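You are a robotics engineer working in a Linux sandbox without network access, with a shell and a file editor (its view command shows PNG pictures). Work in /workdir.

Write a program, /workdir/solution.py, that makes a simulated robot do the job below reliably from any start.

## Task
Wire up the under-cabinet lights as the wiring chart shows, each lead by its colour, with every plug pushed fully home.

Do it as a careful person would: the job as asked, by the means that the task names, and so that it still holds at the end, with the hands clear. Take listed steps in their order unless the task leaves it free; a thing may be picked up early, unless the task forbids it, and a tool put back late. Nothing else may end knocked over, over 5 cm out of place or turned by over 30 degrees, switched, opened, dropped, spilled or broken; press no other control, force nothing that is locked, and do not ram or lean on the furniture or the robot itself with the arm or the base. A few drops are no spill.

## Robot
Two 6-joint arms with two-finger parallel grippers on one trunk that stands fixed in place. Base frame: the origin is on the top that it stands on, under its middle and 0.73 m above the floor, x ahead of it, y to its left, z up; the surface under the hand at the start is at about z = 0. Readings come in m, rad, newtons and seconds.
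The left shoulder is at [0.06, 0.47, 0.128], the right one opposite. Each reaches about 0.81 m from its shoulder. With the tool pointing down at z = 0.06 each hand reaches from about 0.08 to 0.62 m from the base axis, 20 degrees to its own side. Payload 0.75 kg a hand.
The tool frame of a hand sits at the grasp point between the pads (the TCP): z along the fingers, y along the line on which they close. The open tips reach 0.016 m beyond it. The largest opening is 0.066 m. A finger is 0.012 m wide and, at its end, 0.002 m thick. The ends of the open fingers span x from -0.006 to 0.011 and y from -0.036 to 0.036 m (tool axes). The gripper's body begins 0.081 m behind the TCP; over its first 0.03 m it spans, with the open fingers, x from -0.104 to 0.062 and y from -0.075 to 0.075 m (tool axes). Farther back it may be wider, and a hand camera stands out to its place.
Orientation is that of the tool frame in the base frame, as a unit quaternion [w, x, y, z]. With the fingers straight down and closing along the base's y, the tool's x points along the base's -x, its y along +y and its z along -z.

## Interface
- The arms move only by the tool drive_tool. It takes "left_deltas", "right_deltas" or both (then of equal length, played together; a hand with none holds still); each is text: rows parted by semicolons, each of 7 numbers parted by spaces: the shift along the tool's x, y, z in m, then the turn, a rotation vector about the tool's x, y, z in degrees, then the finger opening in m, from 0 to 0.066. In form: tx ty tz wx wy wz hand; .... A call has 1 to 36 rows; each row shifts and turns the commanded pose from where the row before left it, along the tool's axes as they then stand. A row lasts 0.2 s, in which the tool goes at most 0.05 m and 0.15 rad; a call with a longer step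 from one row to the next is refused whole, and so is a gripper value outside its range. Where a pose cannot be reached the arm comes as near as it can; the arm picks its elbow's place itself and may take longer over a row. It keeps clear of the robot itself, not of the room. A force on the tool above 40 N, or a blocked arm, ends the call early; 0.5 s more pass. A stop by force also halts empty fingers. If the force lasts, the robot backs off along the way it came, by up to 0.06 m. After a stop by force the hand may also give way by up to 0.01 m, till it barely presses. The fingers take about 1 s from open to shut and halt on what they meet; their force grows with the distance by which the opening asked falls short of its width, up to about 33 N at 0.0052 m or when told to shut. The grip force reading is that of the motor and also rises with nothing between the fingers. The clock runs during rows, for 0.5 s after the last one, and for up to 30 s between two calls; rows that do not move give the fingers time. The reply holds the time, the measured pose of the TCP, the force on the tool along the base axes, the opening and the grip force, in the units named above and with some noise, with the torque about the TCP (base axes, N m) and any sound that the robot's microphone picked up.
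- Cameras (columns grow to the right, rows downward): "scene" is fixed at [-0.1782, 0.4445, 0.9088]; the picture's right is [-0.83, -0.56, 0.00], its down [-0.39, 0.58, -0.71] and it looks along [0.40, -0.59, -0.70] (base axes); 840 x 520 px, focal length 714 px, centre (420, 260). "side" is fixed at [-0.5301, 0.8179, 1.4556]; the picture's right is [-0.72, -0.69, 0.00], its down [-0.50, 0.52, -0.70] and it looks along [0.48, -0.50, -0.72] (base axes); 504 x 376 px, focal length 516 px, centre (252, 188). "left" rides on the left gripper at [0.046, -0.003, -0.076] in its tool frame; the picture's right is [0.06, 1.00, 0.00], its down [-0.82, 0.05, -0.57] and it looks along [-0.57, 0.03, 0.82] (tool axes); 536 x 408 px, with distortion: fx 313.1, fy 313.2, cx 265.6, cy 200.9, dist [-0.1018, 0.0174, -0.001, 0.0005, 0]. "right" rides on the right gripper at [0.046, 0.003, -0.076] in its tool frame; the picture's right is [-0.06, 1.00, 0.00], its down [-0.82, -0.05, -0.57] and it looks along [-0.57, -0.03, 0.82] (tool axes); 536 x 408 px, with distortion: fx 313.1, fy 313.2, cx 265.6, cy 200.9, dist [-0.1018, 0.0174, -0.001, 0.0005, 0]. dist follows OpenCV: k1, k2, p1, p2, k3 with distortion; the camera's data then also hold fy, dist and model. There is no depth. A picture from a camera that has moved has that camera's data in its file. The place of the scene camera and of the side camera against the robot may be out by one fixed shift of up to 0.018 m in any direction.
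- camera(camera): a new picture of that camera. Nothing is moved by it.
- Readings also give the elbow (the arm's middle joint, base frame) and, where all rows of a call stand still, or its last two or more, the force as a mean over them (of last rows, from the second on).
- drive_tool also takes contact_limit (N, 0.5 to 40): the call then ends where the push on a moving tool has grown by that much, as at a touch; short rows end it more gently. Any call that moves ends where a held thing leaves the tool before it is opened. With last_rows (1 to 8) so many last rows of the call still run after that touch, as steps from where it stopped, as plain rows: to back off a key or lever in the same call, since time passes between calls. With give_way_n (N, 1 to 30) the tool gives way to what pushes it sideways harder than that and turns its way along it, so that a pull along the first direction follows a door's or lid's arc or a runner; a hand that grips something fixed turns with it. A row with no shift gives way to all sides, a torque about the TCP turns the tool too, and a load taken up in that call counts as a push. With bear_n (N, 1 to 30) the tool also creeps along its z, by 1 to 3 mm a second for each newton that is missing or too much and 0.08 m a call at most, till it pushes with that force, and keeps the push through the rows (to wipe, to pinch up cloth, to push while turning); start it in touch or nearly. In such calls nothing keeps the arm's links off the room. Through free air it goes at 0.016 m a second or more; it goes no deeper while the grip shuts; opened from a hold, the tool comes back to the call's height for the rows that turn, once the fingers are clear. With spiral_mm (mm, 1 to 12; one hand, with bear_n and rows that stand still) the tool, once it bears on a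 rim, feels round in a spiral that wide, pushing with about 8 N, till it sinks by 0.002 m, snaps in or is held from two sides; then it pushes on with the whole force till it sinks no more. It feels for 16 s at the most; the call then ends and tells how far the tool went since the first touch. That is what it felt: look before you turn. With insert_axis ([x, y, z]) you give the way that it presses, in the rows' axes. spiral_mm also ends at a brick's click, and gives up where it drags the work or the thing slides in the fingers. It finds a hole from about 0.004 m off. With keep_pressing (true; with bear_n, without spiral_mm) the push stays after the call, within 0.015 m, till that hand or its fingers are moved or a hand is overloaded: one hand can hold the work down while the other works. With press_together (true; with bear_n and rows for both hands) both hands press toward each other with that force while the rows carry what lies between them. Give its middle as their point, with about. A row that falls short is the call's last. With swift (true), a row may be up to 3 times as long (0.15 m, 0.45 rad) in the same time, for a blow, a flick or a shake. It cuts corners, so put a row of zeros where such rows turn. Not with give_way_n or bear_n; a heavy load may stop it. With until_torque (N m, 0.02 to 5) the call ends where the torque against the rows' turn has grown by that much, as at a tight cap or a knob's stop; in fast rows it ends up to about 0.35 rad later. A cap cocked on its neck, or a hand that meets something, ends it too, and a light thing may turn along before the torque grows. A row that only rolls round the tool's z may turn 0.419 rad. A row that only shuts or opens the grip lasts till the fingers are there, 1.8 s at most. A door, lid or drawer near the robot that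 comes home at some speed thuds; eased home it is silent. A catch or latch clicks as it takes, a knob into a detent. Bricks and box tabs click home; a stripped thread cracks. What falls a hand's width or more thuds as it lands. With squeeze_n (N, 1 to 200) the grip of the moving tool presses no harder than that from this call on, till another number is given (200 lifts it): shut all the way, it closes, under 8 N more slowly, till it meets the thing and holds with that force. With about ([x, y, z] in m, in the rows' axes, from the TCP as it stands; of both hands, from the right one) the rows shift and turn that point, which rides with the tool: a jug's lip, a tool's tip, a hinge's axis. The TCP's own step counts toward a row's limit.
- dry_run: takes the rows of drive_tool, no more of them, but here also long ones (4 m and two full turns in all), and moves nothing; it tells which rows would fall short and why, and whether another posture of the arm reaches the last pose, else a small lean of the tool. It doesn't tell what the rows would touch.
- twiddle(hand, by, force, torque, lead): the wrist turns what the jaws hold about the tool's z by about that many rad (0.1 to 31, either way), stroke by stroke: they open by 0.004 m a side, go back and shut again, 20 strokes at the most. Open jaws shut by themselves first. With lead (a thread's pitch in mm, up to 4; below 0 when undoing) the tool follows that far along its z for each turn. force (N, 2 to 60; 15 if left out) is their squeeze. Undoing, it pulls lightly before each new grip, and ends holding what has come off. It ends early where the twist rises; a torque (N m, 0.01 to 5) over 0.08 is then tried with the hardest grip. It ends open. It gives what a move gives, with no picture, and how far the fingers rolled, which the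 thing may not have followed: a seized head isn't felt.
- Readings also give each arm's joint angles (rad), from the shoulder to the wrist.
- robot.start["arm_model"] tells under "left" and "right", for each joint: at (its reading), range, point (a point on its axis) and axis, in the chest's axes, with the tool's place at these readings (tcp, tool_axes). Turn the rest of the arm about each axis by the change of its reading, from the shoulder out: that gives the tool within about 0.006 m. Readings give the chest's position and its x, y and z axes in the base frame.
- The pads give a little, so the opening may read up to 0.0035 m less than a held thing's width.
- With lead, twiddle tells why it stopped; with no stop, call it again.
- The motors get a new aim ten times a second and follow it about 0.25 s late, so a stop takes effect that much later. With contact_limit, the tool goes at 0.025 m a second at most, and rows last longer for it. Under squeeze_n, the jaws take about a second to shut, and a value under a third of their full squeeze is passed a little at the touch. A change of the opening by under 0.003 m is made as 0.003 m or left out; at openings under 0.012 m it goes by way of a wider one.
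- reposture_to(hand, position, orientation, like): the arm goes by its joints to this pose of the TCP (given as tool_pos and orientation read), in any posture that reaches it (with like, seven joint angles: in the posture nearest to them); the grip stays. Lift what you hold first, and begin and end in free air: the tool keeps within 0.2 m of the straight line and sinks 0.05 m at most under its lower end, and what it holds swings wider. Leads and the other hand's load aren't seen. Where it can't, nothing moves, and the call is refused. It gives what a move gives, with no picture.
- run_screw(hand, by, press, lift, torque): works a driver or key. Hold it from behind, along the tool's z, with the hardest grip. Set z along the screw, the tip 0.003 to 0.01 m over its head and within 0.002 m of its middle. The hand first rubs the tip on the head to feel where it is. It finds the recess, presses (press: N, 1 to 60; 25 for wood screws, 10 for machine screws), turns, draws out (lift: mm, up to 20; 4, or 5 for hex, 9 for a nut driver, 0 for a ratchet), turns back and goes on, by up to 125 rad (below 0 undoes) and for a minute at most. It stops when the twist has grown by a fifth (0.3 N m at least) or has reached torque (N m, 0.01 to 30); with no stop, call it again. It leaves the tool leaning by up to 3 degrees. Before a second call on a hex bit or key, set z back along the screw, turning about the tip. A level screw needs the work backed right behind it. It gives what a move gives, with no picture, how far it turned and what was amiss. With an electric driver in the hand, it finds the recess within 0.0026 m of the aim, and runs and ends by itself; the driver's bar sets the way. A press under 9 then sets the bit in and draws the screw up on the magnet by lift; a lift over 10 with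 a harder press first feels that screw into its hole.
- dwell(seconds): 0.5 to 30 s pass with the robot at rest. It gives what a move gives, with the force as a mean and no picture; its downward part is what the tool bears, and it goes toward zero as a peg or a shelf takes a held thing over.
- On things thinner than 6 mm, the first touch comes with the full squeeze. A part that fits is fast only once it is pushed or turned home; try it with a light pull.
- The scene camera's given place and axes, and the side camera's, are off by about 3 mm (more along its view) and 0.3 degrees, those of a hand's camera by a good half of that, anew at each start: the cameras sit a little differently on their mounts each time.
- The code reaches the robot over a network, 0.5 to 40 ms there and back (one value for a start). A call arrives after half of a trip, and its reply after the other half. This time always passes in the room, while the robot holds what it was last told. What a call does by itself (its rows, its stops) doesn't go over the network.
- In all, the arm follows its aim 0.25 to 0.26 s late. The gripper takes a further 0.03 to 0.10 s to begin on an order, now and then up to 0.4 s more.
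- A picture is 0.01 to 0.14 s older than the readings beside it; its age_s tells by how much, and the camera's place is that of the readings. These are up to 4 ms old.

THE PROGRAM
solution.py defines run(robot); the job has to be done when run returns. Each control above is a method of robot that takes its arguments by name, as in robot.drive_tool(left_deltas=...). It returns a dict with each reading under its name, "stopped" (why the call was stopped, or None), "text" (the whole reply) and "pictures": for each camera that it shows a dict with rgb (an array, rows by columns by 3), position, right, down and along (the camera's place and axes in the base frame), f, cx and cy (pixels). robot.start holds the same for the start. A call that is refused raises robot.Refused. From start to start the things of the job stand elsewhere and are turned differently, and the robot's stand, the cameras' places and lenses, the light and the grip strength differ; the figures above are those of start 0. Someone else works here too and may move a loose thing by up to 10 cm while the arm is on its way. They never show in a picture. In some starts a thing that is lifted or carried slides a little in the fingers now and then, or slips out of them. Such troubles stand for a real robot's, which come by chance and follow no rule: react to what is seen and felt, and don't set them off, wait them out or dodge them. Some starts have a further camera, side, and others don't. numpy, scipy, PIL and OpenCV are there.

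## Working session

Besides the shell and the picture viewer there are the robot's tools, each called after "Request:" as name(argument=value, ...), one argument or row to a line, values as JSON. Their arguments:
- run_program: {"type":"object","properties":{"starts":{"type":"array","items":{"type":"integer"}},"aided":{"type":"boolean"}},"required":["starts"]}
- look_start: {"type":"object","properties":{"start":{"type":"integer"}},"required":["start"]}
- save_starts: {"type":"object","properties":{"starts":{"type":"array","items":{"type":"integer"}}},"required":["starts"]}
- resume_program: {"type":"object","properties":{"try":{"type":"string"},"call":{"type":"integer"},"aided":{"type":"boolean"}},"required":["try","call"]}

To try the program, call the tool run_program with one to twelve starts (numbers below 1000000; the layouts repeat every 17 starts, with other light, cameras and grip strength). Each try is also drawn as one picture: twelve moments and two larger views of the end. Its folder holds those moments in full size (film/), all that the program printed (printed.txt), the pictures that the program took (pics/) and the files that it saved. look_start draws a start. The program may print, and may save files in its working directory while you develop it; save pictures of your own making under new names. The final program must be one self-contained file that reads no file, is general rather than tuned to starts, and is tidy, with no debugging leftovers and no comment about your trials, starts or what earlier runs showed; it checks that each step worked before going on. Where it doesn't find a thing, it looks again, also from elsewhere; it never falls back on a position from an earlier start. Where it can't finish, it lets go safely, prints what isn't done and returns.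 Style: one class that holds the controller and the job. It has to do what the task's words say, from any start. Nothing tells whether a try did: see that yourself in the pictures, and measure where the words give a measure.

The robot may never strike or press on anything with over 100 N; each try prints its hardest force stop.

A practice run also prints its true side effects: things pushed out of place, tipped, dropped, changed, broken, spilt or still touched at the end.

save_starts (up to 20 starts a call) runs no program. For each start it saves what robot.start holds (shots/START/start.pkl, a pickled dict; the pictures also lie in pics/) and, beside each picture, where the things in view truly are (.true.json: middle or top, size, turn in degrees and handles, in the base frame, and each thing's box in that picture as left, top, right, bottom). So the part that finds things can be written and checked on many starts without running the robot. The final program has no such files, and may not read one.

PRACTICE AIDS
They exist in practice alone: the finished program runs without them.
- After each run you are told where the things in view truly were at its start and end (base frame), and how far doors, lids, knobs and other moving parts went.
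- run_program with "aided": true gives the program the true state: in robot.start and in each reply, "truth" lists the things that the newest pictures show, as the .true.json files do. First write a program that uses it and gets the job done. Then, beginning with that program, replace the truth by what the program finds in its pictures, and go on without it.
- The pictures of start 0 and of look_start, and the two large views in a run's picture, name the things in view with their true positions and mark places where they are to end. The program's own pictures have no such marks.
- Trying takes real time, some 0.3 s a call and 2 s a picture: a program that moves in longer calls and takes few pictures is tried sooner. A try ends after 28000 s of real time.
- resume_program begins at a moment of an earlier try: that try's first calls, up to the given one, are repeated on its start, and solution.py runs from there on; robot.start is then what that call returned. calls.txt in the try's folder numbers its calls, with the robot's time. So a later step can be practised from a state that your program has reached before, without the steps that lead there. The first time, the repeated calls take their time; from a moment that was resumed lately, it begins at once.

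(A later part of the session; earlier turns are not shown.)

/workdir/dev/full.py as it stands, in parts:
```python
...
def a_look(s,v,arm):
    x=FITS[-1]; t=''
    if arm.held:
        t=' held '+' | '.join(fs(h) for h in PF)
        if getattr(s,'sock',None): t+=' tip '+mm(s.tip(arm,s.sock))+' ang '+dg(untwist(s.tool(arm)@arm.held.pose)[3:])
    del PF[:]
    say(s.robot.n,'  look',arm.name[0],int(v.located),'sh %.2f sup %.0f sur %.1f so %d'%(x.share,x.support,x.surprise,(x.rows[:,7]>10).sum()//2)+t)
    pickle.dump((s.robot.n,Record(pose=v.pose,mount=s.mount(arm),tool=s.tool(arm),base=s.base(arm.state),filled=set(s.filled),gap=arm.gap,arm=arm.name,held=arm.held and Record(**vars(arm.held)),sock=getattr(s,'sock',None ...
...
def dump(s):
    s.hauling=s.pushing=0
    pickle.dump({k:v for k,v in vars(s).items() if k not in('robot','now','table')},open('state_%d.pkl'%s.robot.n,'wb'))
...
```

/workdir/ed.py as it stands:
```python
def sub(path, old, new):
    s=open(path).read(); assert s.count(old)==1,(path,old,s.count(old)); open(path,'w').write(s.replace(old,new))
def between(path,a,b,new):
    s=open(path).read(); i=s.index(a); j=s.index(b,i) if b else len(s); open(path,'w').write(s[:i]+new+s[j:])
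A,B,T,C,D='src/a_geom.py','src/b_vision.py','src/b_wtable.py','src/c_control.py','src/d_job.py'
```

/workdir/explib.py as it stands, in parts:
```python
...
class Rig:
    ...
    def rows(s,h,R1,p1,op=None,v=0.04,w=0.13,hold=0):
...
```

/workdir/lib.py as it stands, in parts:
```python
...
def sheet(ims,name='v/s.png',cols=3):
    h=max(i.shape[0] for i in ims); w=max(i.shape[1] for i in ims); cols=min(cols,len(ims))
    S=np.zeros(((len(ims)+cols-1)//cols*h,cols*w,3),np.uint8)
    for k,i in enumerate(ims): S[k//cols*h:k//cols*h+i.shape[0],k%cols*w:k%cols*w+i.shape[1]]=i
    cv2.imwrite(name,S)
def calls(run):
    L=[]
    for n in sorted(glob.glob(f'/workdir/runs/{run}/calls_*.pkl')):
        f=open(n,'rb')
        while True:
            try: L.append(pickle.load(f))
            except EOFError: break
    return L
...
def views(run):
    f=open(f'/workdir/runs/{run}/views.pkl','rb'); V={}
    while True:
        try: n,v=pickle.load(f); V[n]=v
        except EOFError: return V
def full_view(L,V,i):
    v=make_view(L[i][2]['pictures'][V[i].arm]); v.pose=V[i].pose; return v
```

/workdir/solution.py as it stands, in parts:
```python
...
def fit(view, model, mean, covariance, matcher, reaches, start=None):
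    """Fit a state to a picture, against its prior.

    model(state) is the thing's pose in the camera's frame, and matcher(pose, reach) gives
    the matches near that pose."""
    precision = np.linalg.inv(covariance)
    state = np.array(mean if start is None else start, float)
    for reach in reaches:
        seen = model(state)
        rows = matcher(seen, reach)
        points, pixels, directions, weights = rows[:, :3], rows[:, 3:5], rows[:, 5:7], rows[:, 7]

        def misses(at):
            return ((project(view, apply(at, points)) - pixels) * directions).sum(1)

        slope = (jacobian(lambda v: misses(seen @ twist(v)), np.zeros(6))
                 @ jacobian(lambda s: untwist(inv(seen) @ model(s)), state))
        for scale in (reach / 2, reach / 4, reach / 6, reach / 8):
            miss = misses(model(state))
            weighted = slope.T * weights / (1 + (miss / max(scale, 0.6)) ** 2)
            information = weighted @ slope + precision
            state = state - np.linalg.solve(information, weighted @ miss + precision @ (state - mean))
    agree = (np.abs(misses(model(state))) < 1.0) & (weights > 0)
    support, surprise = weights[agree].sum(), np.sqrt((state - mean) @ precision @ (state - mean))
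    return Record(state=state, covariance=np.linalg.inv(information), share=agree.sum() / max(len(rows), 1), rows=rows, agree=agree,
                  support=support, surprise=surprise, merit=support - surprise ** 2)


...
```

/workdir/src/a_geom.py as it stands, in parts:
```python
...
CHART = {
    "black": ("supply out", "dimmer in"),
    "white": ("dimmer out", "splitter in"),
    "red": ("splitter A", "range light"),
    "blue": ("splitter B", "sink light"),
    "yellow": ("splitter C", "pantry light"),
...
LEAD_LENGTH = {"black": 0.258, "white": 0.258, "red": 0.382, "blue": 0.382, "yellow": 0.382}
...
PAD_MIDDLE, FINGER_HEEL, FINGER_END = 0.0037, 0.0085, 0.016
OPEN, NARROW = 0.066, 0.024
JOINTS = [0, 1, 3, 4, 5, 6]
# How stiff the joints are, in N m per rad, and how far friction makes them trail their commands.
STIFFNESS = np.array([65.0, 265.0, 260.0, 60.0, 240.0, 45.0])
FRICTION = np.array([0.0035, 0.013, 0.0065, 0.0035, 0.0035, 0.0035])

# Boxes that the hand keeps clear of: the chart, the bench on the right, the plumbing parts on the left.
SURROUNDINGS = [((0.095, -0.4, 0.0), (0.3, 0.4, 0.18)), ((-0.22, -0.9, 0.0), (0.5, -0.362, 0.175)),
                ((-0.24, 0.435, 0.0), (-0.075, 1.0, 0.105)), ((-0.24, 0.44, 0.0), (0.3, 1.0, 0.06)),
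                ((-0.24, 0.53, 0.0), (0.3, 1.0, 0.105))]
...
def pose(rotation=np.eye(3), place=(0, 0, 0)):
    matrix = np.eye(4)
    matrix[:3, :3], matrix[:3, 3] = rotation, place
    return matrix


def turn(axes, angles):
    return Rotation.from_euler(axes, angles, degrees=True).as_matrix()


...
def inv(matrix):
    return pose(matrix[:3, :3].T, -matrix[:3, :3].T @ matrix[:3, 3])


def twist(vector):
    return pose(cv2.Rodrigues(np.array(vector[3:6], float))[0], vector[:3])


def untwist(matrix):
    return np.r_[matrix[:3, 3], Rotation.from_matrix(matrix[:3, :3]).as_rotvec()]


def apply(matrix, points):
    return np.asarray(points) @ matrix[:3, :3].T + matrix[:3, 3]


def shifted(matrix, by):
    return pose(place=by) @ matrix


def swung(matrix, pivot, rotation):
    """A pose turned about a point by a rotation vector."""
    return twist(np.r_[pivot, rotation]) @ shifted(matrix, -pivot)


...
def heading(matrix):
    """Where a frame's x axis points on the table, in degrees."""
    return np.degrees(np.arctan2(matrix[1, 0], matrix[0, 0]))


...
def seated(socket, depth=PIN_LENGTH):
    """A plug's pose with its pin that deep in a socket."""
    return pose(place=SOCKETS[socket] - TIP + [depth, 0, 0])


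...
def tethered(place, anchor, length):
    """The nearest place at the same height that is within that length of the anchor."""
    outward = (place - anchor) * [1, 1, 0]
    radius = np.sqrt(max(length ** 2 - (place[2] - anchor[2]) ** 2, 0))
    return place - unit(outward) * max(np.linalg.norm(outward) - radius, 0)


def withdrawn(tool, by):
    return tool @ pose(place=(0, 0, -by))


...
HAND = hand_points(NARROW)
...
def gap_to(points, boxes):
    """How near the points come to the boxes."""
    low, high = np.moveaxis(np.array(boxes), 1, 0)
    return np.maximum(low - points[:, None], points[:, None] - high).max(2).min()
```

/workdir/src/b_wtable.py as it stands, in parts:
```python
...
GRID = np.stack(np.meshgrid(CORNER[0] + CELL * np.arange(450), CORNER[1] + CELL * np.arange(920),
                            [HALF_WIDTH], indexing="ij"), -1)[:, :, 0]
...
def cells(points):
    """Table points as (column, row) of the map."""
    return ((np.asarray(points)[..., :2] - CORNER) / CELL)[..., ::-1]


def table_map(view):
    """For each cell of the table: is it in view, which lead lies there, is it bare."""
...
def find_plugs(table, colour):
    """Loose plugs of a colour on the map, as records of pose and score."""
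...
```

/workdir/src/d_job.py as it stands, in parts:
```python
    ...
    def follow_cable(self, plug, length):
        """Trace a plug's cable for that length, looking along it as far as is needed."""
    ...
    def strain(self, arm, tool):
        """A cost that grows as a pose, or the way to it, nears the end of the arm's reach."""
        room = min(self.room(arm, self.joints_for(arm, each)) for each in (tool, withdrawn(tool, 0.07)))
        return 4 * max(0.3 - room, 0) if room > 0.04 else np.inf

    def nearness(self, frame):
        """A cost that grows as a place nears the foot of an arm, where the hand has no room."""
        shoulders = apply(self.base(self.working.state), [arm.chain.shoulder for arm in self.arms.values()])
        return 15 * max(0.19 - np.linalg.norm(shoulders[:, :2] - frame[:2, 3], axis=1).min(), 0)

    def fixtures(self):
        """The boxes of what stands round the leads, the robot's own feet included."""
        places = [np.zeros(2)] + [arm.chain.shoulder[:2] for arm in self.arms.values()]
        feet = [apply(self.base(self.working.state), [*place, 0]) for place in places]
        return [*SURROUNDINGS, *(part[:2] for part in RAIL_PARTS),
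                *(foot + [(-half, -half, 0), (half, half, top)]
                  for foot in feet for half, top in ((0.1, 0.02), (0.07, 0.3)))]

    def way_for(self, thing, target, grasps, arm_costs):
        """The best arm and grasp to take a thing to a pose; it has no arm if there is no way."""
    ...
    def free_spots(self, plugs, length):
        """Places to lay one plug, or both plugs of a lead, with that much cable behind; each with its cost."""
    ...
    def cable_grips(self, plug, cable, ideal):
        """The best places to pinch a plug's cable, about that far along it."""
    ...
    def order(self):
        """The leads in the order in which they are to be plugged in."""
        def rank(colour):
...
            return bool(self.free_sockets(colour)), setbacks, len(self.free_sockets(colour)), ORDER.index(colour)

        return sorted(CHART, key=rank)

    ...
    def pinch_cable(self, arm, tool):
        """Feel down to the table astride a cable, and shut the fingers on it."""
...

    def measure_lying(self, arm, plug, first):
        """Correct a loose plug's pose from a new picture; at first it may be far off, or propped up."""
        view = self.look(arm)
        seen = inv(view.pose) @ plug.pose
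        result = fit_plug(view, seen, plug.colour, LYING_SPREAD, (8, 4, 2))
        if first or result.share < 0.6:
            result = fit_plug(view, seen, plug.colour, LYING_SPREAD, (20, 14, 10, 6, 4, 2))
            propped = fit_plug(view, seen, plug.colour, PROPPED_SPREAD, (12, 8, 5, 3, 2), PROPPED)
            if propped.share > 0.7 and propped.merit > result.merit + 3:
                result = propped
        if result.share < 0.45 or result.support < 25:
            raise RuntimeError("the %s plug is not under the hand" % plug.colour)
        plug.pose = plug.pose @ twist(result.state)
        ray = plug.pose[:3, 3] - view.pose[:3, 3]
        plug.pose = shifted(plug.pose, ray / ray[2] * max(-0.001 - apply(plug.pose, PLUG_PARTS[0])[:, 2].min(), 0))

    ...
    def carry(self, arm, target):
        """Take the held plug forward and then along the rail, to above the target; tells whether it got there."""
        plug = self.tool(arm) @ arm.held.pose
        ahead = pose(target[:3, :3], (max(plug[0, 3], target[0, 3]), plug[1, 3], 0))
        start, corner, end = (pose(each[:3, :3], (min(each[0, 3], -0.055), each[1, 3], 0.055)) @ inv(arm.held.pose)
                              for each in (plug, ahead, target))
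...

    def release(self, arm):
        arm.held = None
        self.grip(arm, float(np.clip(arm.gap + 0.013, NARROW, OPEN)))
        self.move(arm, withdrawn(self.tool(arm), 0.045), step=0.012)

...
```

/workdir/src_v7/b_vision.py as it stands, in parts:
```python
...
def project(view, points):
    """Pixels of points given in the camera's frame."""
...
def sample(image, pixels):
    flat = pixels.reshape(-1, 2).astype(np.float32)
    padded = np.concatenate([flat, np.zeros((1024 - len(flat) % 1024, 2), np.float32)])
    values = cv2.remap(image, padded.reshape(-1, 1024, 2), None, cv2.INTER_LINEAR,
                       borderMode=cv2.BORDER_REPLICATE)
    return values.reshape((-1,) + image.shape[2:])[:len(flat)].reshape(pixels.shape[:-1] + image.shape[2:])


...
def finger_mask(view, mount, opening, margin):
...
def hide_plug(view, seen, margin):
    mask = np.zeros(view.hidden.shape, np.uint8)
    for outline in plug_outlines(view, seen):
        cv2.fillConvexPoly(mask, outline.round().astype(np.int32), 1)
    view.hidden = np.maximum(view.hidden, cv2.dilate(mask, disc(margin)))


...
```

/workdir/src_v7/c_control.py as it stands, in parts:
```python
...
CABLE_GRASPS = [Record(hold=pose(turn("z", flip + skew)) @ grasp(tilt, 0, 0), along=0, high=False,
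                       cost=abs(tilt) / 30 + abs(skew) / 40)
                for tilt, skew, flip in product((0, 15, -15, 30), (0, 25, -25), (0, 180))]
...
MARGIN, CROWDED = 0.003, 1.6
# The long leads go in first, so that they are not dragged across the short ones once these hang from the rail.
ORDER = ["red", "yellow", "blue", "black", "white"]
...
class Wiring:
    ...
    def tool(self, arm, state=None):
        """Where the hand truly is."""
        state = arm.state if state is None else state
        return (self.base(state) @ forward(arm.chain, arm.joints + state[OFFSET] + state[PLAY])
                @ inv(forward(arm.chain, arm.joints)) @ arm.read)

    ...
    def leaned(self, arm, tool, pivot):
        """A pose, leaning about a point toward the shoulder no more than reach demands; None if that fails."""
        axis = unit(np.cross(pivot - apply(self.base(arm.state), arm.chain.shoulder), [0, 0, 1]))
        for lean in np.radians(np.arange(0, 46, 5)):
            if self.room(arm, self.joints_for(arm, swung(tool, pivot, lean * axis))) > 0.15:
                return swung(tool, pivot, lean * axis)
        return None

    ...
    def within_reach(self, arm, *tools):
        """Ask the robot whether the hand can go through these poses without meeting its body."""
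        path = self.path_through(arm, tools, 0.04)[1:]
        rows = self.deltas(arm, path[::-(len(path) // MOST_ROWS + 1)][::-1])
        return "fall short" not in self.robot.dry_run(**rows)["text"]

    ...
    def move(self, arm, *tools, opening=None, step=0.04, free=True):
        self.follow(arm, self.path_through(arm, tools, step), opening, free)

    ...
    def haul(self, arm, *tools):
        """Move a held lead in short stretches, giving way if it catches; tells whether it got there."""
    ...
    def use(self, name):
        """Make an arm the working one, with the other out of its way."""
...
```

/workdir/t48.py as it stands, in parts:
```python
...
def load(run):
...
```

```bash
cd /workdir && cat > t51.py <<'EOF'
from lib import *
from multiprocessing import Pool
def job(run):
    out=[]; V=views(run); L=calls(run)
    for i,e in V.items():
        if e.held or e.gap<0.06 or abs(e.tool[2,2])<0.7 or e.tool[2,3]<0.09 or i>=len(L): continue
        t=L[i][2].get('truth',[]); t=t['things'] if isinstance(t,dict) else t
        T=[(apply(e.base,x['centre']),x['yaw']+90) for x in t if x['name']=='black plug' and x['centre'][2]<0.012]; T=[x for x in T if -0.04<x[0][0]<-0.024]
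        if not T: continue
        v=full_view(L,V,i); v.hidden=finger_mask(v,e.mount,e.gap,3)
        for s in e.filled: hide_plug(v,inv(v.pose)@seated(s),2)
        t=table_map(v)
        for c,yaw in T:
            r,k=cells(c)[::-1].round().astype(int)
            if t.shown[max(r-20,0):r+14,k-12:k+12].all(): out.append((run,i,v,c,yaw))
    return out
if __name__=='__main__':
    runs=[r.split('/')[-1] for r in sorted(glob.glob('runs/017_*')+glob.glob('runs/015_*')+glob.glob('runs/013_*'))]
    pickle.dump(sum(Pool(2).map(job,runs),[]),open('near.pkl','wb'))
EOF
OMP_NUM_THREADS=1 python3 t51.py; cat > t52.py <<'EOF'
from lib import *
ims=[]
for run,i,v,c,yaw in pickle.load(open('near.pkl','rb')):
    t=table_map(v); near=[p for p in find_plugs(t,'black') if np.linalg.norm(p.pose[:2,3]-c[:2])<0.022 and p.score>0.45]
    p=max(near,key=lambda p:p.score) if near else None
    if p is None or abs((heading(p.pose)-yaw+180)%360-180)>15:
        print(run,i,c[:2].round(3),yaw,p and (p.pose[:2,3].round(3),round(heading(p.pose)),round(float(p.score),2)))
        rgb=sample(v.rgb,project(v,apply(inv(v.pose),GRID)))[...,::-1].astype(np.uint8)
        k=int(cells(c)[0]); sl=np.s_[360:450,max(k-45,0):k+45]
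        ims.append(cv2.resize(np.vstack([rgb[sl][::-1,::-1],cv2.cvtColor((255-255*t.leads['black'][sl][::-1,::-1]).astype(np.uint8),cv2.COLOR_GRAY2BGR)]),None,fx=2,fy=2))
if ims: sheet(ims,cols=5)
EOF
python3 t52.py
```

```text
015_start139 604 [-0.039  0.182] 1.0 None
015_start185 934 [-0.035  0.201] 43.0 (array([-0.046,  0.187]), -123, 0.59)
015_start185 954 [-0.035  0.201] 43.0 (array([-0.048,  0.186]), -120, 0.59)
015_start185 958 [-0.035  0.201] 43.0 (array([-0.045,  0.188]), -117, 0.62)
015_start185 962 [-0.035  0.201] 43.0 (array([-0.048,  0.186]), -120, 0.6)
015_start185 1008 [-0.035  0.201] 43.0 (array([-0.046,  0.187]), -123, 0.59)
015_start185 1010 [-0.035  0.201] 43.0 (array([-0.045,  0.188]), -120, 0.6)
015_start185 1082 [-0.035  0.201] 43.0 (array([-0.044,  0.196]), 66, 0.6)
015_start185 1086 [-0.035  0.201] 43.0 (array([-0.042,  0.195]), -150, 0.52)
015_start185 1088 [-0.035  0.201] 43.0 (array([-0.024,  0.208]), 24, 0.68)
```

View /workdir/v/s.png

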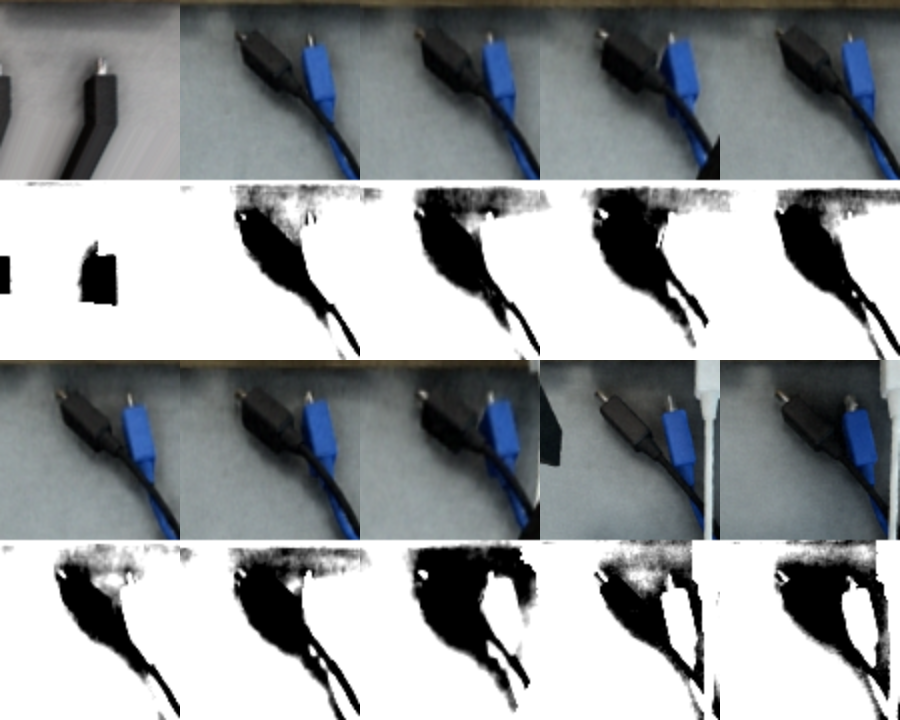

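```bash
cd /workdir && python3 - <<'EOF'
from ed import *
sub(B,'share=agree.sum() / max(len(rows), 1), rows=rows, agree=agree,','share=agree.sum() / max(len(rows), 1),')
s=open('dev/full.py').read()
s=s.replace("'sh %.2f sup %.0f sur %.1f so %d'%(x.share,x.support,x.surprise,(x.rows[:,7]>10).sum()//2)","'sh %.2f sup %.0f sur %.1f'%(x.share,x.support,x.surprise)")
open('dev/full.py','w').write(s)
EOF
python3 build.py; awk 'length>120{print FILENAME":"FNR": "length": "$0}' src/*.py; python3 -m pyflakes solution.py 2>&1 | head; python3 - <<'EOF'
import ast,re,collections
s=open('/workdir/solution.py').read(); t=ast.parse(s)
names=[n.name for n in ast.walk(t) if isinstance(n,(ast.FunctionDef,ast.ClassDef))]
for n in t.body:
    if isinstance(n,ast.Assign): names+=[x.id for tg in n.targets for x in ast.walk(tg) if isinstance(x,ast.Name)]
print([n for n in set(names) if len(re.findall(r'\b'+n+r'\b',s))<2])
attrs=collections.Counter(n.attr for n in ast.walk(t) if isinstance(n,ast.Attribute) and isinstance(n.ctx,ast.Load))
kws={k.arg for n in ast.walk(t) if isinstance(n,ast.Call) and getattr(n.func,'id','')=='Record' for k in n.keywords}|{n.attr for n in ast.walk(t) if isinstance(n,ast.Attribute) and isinstance(n.ctx,ast.Store)}
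print([k for k in kws if k and not attrs[k]])
EOF
sed -n 45,245p src/d_job.py
```

```text
src/d_job.py:138: 121:         for grip, (cost, spot) in product(self.cable_grips(plugs[0], cable, ideal), list(self.free_spots(plugs, ideal))):
src/d_job.py:235: 121:         ways = (self.way_to_shift(ends, self.follow_cable(ends[0], ideal + 0.05), ideal) for ends in permutations(plugs))
python3.13: No module named pyflakes
['__init__']
[]

    # ------------------------------------------------------------ planning

    def free_sockets(self, colour):
        return [socket for socket in CHART[colour] if socket not in self.filled]

    def loose_plugs(self, colour):
        """The loose plugs of a lead that are known, the left one first."""
        return sorted((plug for plug in self.loose if plug.colour == colour), key=lambda plug: -plug.pose[1, 3])

    def failures_at(self, plug):
        return sum(apart(plug.pose, failure) < 0.02 for failure in self.failures)

    def strain(self, arm, tool):
        """A cost that grows as a pose, or the way to it, nears the end of the arm's reach."""
        room = min(self.room(arm, self.joints_for(arm, each)) for each in (tool, withdrawn(tool, 0.07)))
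        return 4 * max(0.3 - room, 0) if room > 0.04 else np.inf

    def nearness(self, frame):
        """A cost that grows as a place nears the foot of an arm, where the hand has no room."""
        shoulders = apply(self.base(self.working.state), [arm.chain.shoulder for arm in self.arms.values()])
        return 15 * max(0.19 - np.linalg.norm(shoulders[:, :2] - frame[:2, 3], axis=1).min(), 0)

    def fixtures(self):
        """The boxes of what stands round the leads, the robot's own feet included."""
        places = [np.zeros(2)] + [arm.chain.shoulder[:2] for arm in self.arms.values()]
        feet = [apply(self.base(self.working.state), [*place, 0]) for place in places]
        return [*SURROUNDINGS, *(part[:2] for part in RAIL_PARTS),
                *(foot + [(-half, -half, 0), (half, half, top)]
                  for foot in feet for half, top in ((0.1, 0.02), (0.07, 0.3)))]

    def way_for(self, thing, target, grasps, arm_costs):
        """The best arm and grasp to take a thing to a pose; it has no arm if there is no way."""
        boxes = self.fixtures() + [plug_box(socket) for socket in self.filled if apart(seated(socket), target) > 0.001]
        best = Record(cost=np.inf, crowding=np.inf, arm=None)
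        hanging = any(abs(SOCKETS[socket][1] - thing.pose[1, 3]) < 0.035 for socket in self.filled)
        for name, option in product(arm_costs, grasps):
            arm, (beside, blocked) = self.arms[name], thing.clutter[option.along]
            over = option.high and not (hanging and thing.pose[0, 3] > -0.1)
            crowding = 12 * blocked + (3 if over else 12) * beside + 0.6 * option.high
            cost = option.cost + crowding + arm_costs[name] + 0.5 * (arm is not self.working)
            if cost >= best.cost:
                continue
            ends = astride(thing.pose, option.hold), target @ option.hold
            cost += sum(self.strain(arm, end) for end in ends)
            if cost < best.cost and all(gap_to(apply(withdrawn(end, by), HAND), boxes) > MARGIN
                                        for end, by in product(ends, (0, 0.03, 0.06))):
                best = Record(cost=cost, crowding=crowding, arm=arm, hold=option.hold, start=ends[0], end=ends[1])
        return best

    def way_to_socket(self, plug, socket, arms=("right", "left")):
        """An arm pushes the better, the less it has to reach sideways; one that has failed comes later."""
        aside = {name: SOCKETS[socket][1] - apply(self.base(self.arms[name].state), self.arms[name].chain.shoulder)[1]
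                 for name in arms}
        return self.way_for(plug, seated(socket), PLUG_GRASPS, {
            name: 10 * max(abs(aside[name]) - 0.35, 0) + self.pushes[socket].count(name) for name in arms})

    def free_spots(self, plugs, length):
        """Places to lay one plug, or both plugs of a lead, with that much cable behind; each with its cost."""
        colour, width = plugs[0].colour, 0.025 * len(plugs)
        here = np.mean([plug.pose[1, 3] for plug in plugs])
        bound_for = np.mean([SOCKETS[socket][1] for socket in self.free_sockets(colour)])
        others = cv2.GaussianBlur(np.maximum(self.table.taken - self.table.leads[colour], 0), (0, 0), 3)
        earlier = self.order()[:self.order().index(colour)]
        for x, y, yaw in product(np.arange(-0.1, -0.24, -0.018), np.arange(-0.28, 0.37, 0.02), (0, -25, 25)):
            spot = lying(x, y, yaw)
            yield (4 * abs(x + 0.1) + 2 * abs(y - here) + 4 * abs(y - bound_for) + abs(yaw) / 100
                   + 25 * cover(others, spot, (-0.04, 0.03), (-width, width))
                   + 15 * cover(others, spot, (-length, -0.04), (-width, width))
                   + sum(apart(spot, other.pose) < width + 0.015 for other in self.loose if other.colour != colour)
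                   + sum(2 * in_loop(place, lead, 0.035) for lead in earlier
                         for place in apply(spot, [(0, width - 0.025, 0), (0, 0.025 - width, 0)]))), spot

    def cable_grips(self, plug, cable, ideal):
        """The best places to pinch a plug's cable, about that far along it."""
        others = np.maximum(self.table.taken - self.table.leads[plug.colour], 0)
        grips = []
        for index, frame in list(enumerate(cable))[2::2]:
            length = TIP[0] + STRIDE * (index + 1)
            around = (max(cover(self.table.taken, frame, (-0.009, 0.009), (side * 0.006, side * 0.018))
                          for side in (1, -1)), cover(others, frame, (-0.009, 0.009), (-0.006, 0.006)))
            grip = Record(pose=frame, length=length, clutter={0: around})
            grip.cost = 25 * abs(length - ideal) + 12 * sum(around) + self.nearness(frame) + 2 * self.failures_at(grip)
            if abs(length - ideal) < 0.05:
                grips.append(grip)
        return sorted(grips, key=lambda grip: grip.cost)[:6]

    def way_to_shift(self, plugs, cable, ideal):
        """Where to pinch a cable, how to peel it off the table till its plugs hang, and where to lay it again."""
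        colour = plugs[0].colour
        middle = np.mean([plug.pose[:3, 3] for plug in plugs], axis=0)
        anchors = [seated(socket)[:3, 3] for socket in CHART[colour] if socket in self.filled]
        options = []
        for grip, (cost, spot) in product(self.cable_grips(plugs[0], cable, ideal), list(self.free_spots(plugs, ideal))):
            longer = max(grip.length, (len(plugs) - 1) * LEAD_LENGTH[colour] - grip.length)
            side = np.sign(np.cross(middle - grip.pose[:3, 3], plugs[0].pose[:3, 3] - middle)[2])
            target = spot @ pose(turn("z", 90 * side), (0.008 - longer, 0, 0))
            tops = np.array([(min(middle[0], -0.06), middle[1], 0), apply(spot, [0.06, 0, 0])]) + [0, 0, longer + 0.05]
            for anchor in anchors:
                tops[0] = tethered(tops[0], anchor, 0.85 * (LEAD_LENGTH[colour] - grip.length))
            if all(np.linalg.norm(place - anchor) < 0.85 * (LEAD_LENGTH[colour] - grip.length)
                   for place, anchor in product((tops[1], target[:3, 3]), anchors)):
                cost += grip.cost + self.nearness(target) + abs(heading(inv(grip.pose) @ target)) / 150
                options.append((cost, grip, target, tops))
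        for _, grip, target, tops in sorted(options, key=lambda option: option[0])[:150]:
            way = self.way_for(grip, target, CABLE_GRASPS, dict.fromkeys(self.arms, 0))
            if way.cost < way.crowding + 2.5:
                over_start, over_end = (self.leaned(way.arm, pose(end[:3, :3], top), top)
                                        for end, top in zip((way.start, way.end), tops))
                way.up = [shifted(way.start, [0, 0, 0.03]), over_start, over_end]
                if over_start is not None and over_end is not None and (
                        way.arm is not self.working or self.within_reach(
                            way.arm, withdrawn(way.start, 0.04), shifted(way.start, [0, 0, -0.002]), *way.up, way.end)):
                    return way
        return None

    def order(self):
        """The leads in the order in which they are to be plugged in."""
        def rank(colour):
            setbacks = self.setbacks[colour] // 4 + (not self.loose_plugs(colour))
            return bool(self.free_sockets(colour)), setbacks, len(self.free_sockets(colour)), ORDER.index(colour)

        return sorted(CHART, key=rank)

    def choose(self):
        """The loose plug to take next, and its socket; a plug is not taken past its twin."""
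        for colour in self.order():
            plugs = self.loose_plugs(colour)
            if len(plugs) == 2:
                options = [(apart(plug.pose, seated(socket)) + 0.1 * self.failures_at(plug) + self.nearness(plug.pose)
                            + 10 * max(0.05 - side * (SOCKETS[socket][1] - twin.pose[1, 3]), 0), plug, socket)
                           for plug, twin, socket, side in zip(plugs, plugs[::-1], CHART[colour], (1, -1))]
            else:
                options = [(apart(plug.pose, seated(socket)), plug, socket)
                           for plug, socket in product(plugs, self.free_sockets(colour))]
            if options:
                return min(options, key=lambda option: option[0])[1:]
        return None, None

    def hidden_plug(self):
        """A loose plug that is out of sight, placed by its cable."""
        for colour in sorted(CHART, key=lambda colour: self.setbacks[colour]):
            twins = [seated(socket) for socket in CHART[colour] if socket in self.filled]
            if len(twins) < 2:
                end = cable_end(self.table.leads[colour], (twins or [lying(-0.2, 0, 0)])[0], 0.5 - 0.2 * len(twins))
                if end is not None:
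                    return Record(colour=colour, pose=end)
        raise RuntimeError("no loose plug is in view")

    def in_the_way(self, plug, socket):
        """The colour of a loose lead that has to move before this plug goes in, if there is one.

        That is a lead over which this one would come to hang, or this one, if it is trapped or would be dragged."""
        wired = [lead for lead in CHART if not self.free_sockets(lead)]
        for other in sorted(self.loose, key=lambda other: (other.colour == plug.colour, other.pose[1, 3])):
            if other.colour != plug.colour:
                must_move = in_loop(other.pose[:2, 3], plug.colour, 0.025)
            else:
                must_move = (any(in_loop(other.pose[:2, 3], lead, -0.01) for lead in wired)
                             or other is not plug and apart(other.pose, seated(socket)) > LEAD_LENGTH[plug.colour])
            if must_move and len(self.free_sockets(other.colour)) == 2 and self.shifts[other.colour, plug.colour] < 2:
                self.shifts[other.colour, plug.colour] += 1
                return other.colour
        return None

    # ------------------------------------------------------------ handling a lead

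    def pinch_cable(self, arm, tool):
        """Feel down to the table astride a cable, and shut the fingers on it."""
        self.travel(arm, withdrawn(tool, 0.04), 0.03)
        for deepest in (-0.005, -0.009):
            self.settle(arm, shifted(tool, [0, 0, 0.012]), 0.003, 0.03)
            self.move(arm, shifted(tool, [0, 0, 0.006]), step=0.003)
            free = arm.force[2]
            for height in np.arange(0.0045, deepest, -0.0015):
                self.move(arm, shifted(tool, [0, 0, height]), free=False)
                if arm.force[2] > free + 6:
                    break
            if arm.force[2] > free + 12:
                self.move(arm, shifted(tool, [0, 0, height + 0.001]), free=False)
            self.grip(arm, 0)
            if arm.gap > 0.0008:
                return
            self.grip(arm, 0.03)
        self.move(arm, withdrawn(tool, 0.04))
        raise RuntimeError("the fingers have missed the cable")

    def shift_clear(self, *plugs):
        """Lift a plug to a free place by its cable, or both by the lead's middle; tells whether there was a way."""
        ideal = LEAD_LENGTH[plugs[0].colour] / 2 if len(plugs) == 2 else 0.06
        ways = (self.way_to_shift(ends, self.follow_cable(ends[0], ideal + 0.05), ideal) for ends in permutations(plugs))
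        way = next(filter(None, ways), None)
        if way is None:
            return False
        arm = self.use(way.arm.name)
        self.failures.append(way.start)
        self.pinch_cable(arm, way.start)
        end = way.start
        if self.haul(arm, *way.up):
            self.failures.pop()
            end = way.end
```

```bash
cd /workdir && python3 - <<'EOF'
from ed import *
import re
between(D,'    def way_to_shift(self','    def order(self)','''    def shift_options(self, plugs, cable, ideal):
        """Grips on a cable, each with where to lay it and the two places where its plugs hang from it; by cost."""
        colour = plugs[0].colour
        middle = np.mean([plug.pose[:3, 3] for plug in plugs], axis=0)
        anchors = [seated(socket)[:3, 3] for socket in CHART[colour] if socket in self.filled]
        options = []
        for grip, (cost, spot) in product(self.cable_grips(plugs[0], cable, ideal), self.free_spots(plugs, ideal)):
            rest = LEAD_LENGTH[colour] - grip.length
            longer = max(grip.length, rest) if len(plugs) == 2 else grip.length
            side = np.sign(np.cross(middle - grip.pose[:3, 3], plugs[0].pose[:3, 3] - middle)[2])
            target = spot @ pose(turn("z", 90 * side), (0.008 - longer, 0, 0))
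            tops = np.array([(min(middle[0], -0.06), middle[1], 0), apply(spot, [0.06, 0, 0])]) + [0, 0, longer + 0.05]
            for anchor in anchors:
                tops[0] = tethered(tops[0], anchor, 0.85 * rest)
            if all(np.linalg.norm([tops[1], target[:3, 3]] - anchor, axis=1).max() < 0.85 * rest for anchor in anchors):
                cost += grip.cost + self.nearness(target) + abs(heading(inv(grip.pose) @ target)) / 150
                options.append(Record(cost=cost, grip=grip, target=target, tops=tops))
        return sorted(options, key=lambda option: option.cost)

    def way_to_shift(self, plugs, cable, ideal):
        """How to pinch a cable, peel it off the table till its plugs hang, and lay it down again; or None."""
        for option in self.shift_options(plugs, cable, ideal)[:150]:
            way = self.way_for(option.grip, option.target, CABLE_GRASPS, dict.fromkeys(self.arms, 0))
            if way.cost >= way.crowding + 2.5:
                continue
            way.up = [raised(way.start, 0.03), *(self.leaned(way.arm, pose(end[:3, :3], top), top)
                                                 for end, top in zip((way.start, way.end), option.tops))]
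            if any(tool is None for tool in way.up) or not passes([*way.up, raised(way.end, 0.03)], self.fixtures()):
                continue
            if way.arm is not self.working or self.within_reach(
                    way.arm, withdrawn(way.start, 0.04), raised(way.start, -0.002), *way.up, way.end):
                return way
        return None

''')
between(D,'        ways = (self.way_to_shift(','    def measure_lying(','''        ways = (self.way_to_shift(pair, self.follow_cable(pair[0], ideal + 0.05), ideal)
                for pair in permutations(plugs))
        way = next(filter(None, ways), None)
        if way is None:
            return False
        arm, end = self.use(way.arm.name), way.start
        self.failures.append(way.start)
        self.pinch_cable(arm, way.start)
        try:
            if self.haul(arm, *way.up):
                self.failures.pop()
                end = way.end
        finally:
            if arm.gap > CABLE_GAP:
                self.move(arm, raised(end, 0.03), raised(end, 0.008), step=0.016)
        self.release(arm)
        self.grip(arm, OPEN)
        return True

''')
sub(D,'''        return self.haul(arm, start, *([] if self.strain(arm, corner) else [corner]), end)
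''','''        if self.strain(arm, corner) == 0 and passes([start, corner, end], SURROUNDINGS):
            return self.haul(arm, start, corner, end)
        return self.haul(arm, start, end)
''')
sub(A,'''def swung(matrix''','''def raised(matrix, by):
    return shifted(matrix, (0, 0, by))


def swung(matrix''')
open(A,'a').write('''

def passes(tools, boxes):
    """Does the hand keep clear of the boxes on its straight way through these poses?"""
    return all(gap_to(apply(start @ twist(share * untwist(inv(start) @ goal)), HAND), boxes) > MARGIN
               for start, goal in zip(tools, tools[1:]) for share in np.linspace(0, 1, 8))
''')
sub(A,'OPEN, NARROW = 0.066, 0.024\n','''OPEN, NARROW = 0.066, 0.024
# The openings above which the shut fingers hold a cable, a plug, or more than a plug.
CABLE_GAP, PLUG_GAP, WIDE_GAP = 0.0008, 0.008, 0.0128
''')
sub(A,'''# Boxes that the hand keeps clear of: the chart, the bench on the right, the plumbing parts on the left.
''','''# The hand keeps this far from these boxes: the chart, the bench on the right, the plumbing parts on the left.
MARGIN = 0.003
''')
sub(C,'''# How far the hand stays from what stands round it, and the cost of clutter from which a plug is first lifted clear.
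MARGIN, CROWDED = 0.003, 1.6
''','''# The cost of clutter from which a plug is first lifted clear.
CROWDED = 1.6
''')
s=open(D).read()
s=re.sub(r'shifted\((tool|spot), \[0, 0, ([^\]]+)\]\)',r'raised(\1, \2)',s)
s=re.sub(r'(arm\.gap [<>]) 0\.0008',r'\1 CABLE_GAP',s); s=re.sub(r'(arm\.gap [<>]) 0\.008\b',r'\1 PLUG_GAP',s); s=s.replace('0.0128','WIDE_GAP')
open(D,'w').write(s)
EOF
sed -i 's/pair in permutations/ends in permutations/; s/way_to_shift(pair, self.follow_cable(pair\[0\]/way_to_shift(ends, self.follow_cable(ends[0]/' src/d_job.py
awk 'length>120{print FILENAME":"FNR": "length": "$0}' src/*.py; grep -n "raised\|_GAP" src/d_job.py | cut -c1-130
python3 t48.py 017_start202 017_start156 017_start159 017_start165 017_start169 017_start162 | cut -c1-110; python3 build.py dev/full.py
```

```text
157:            way.up = [raised(way.start, 0.03), *(self.leaned(way.arm, pose(end[:3, :3], top), top)
159:            if any(tool is None for tool in way.up) or not passes([*way.up, raised(way.end, 0.03)], self.fixtures()):
162:                    way.arm, withdrawn(way.start, 0.04), raised(way.start, -0.002), *way.up, way.end):
221:            self.settle(arm, raised(tool, 0.012), 0.003, 0.03)
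222:            self.move(arm, raised(tool, 0.006), step=0.003)
225:                self.move(arm, raised(tool, height), free=False)
229:                self.move(arm, raised(tool, height + 0.001), free=False)
231:            if arm.gap > CABLE_GAP:
253:            if arm.gap > CABLE_GAP:
254:                self.move(arm, raised(end, 0.03), raised(end, 0.008), step=0.016)
278:        if arm.gap < PLUG_GAP:
281:        if arm.gap > min(np.median(self.widths) + 0.00035, WIDE_GAP):
308:        if arm.gap < PLUG_GAP:
311:        if arm.gap > WIDE_GAP or not 3 < np.degrees(np.arcsin(arm.held.pose[2, 0])) < 50:
382:            if snapped or stopped or arm.gap < PLUG_GAP:
442:            if arm.gap < PLUG_GAP and measured is None:
462:            self.move(arm, raised(spot, height) @ inv(arm.held.pose), step=0.01, free=height > 0.01)
471:            if (arm.held and arm.gap > PLUG_GAP
017_start202 yellow right 0.7 [-0.2517 -0.1729  0.0158] [-0.4    -0.0117  0.0158] [([-0.09, -0.12, 0.25], 15),
017_start156 yellow right 0.6 [-0.2333 -0.1947  0.016 ] [-0.3754  0.0366  0.016 ] [([-0.07, -0.12, 0.24], 0), 
017_start159 yellow right 0.2 [-0.3172 -0.0879  0.016 ] [-0.385  -0.0363  0.016 ] [([-0.14, -0.07, 0.25], 0), 
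017_start165 yellow right 0.7 [-0.2508 -0.1486  0.016 ] [-0.3914  0.0834  0.016 ] [([-0.08, -0.15, 0.26], 0), 
017_start169 yellow right 0.0 [-0.2594 -0.0751  0.016 ] [-0.377  -0.0963  0.016 ] [([-0.08, -0.1, 0.24], 0), (
017_start162 yellow right 1.2 [-0.2429 -0.0942  0.0158] [-0.3923  0.0942  0.0158] [([-0.06, -0.07, 0.24], 15),
```

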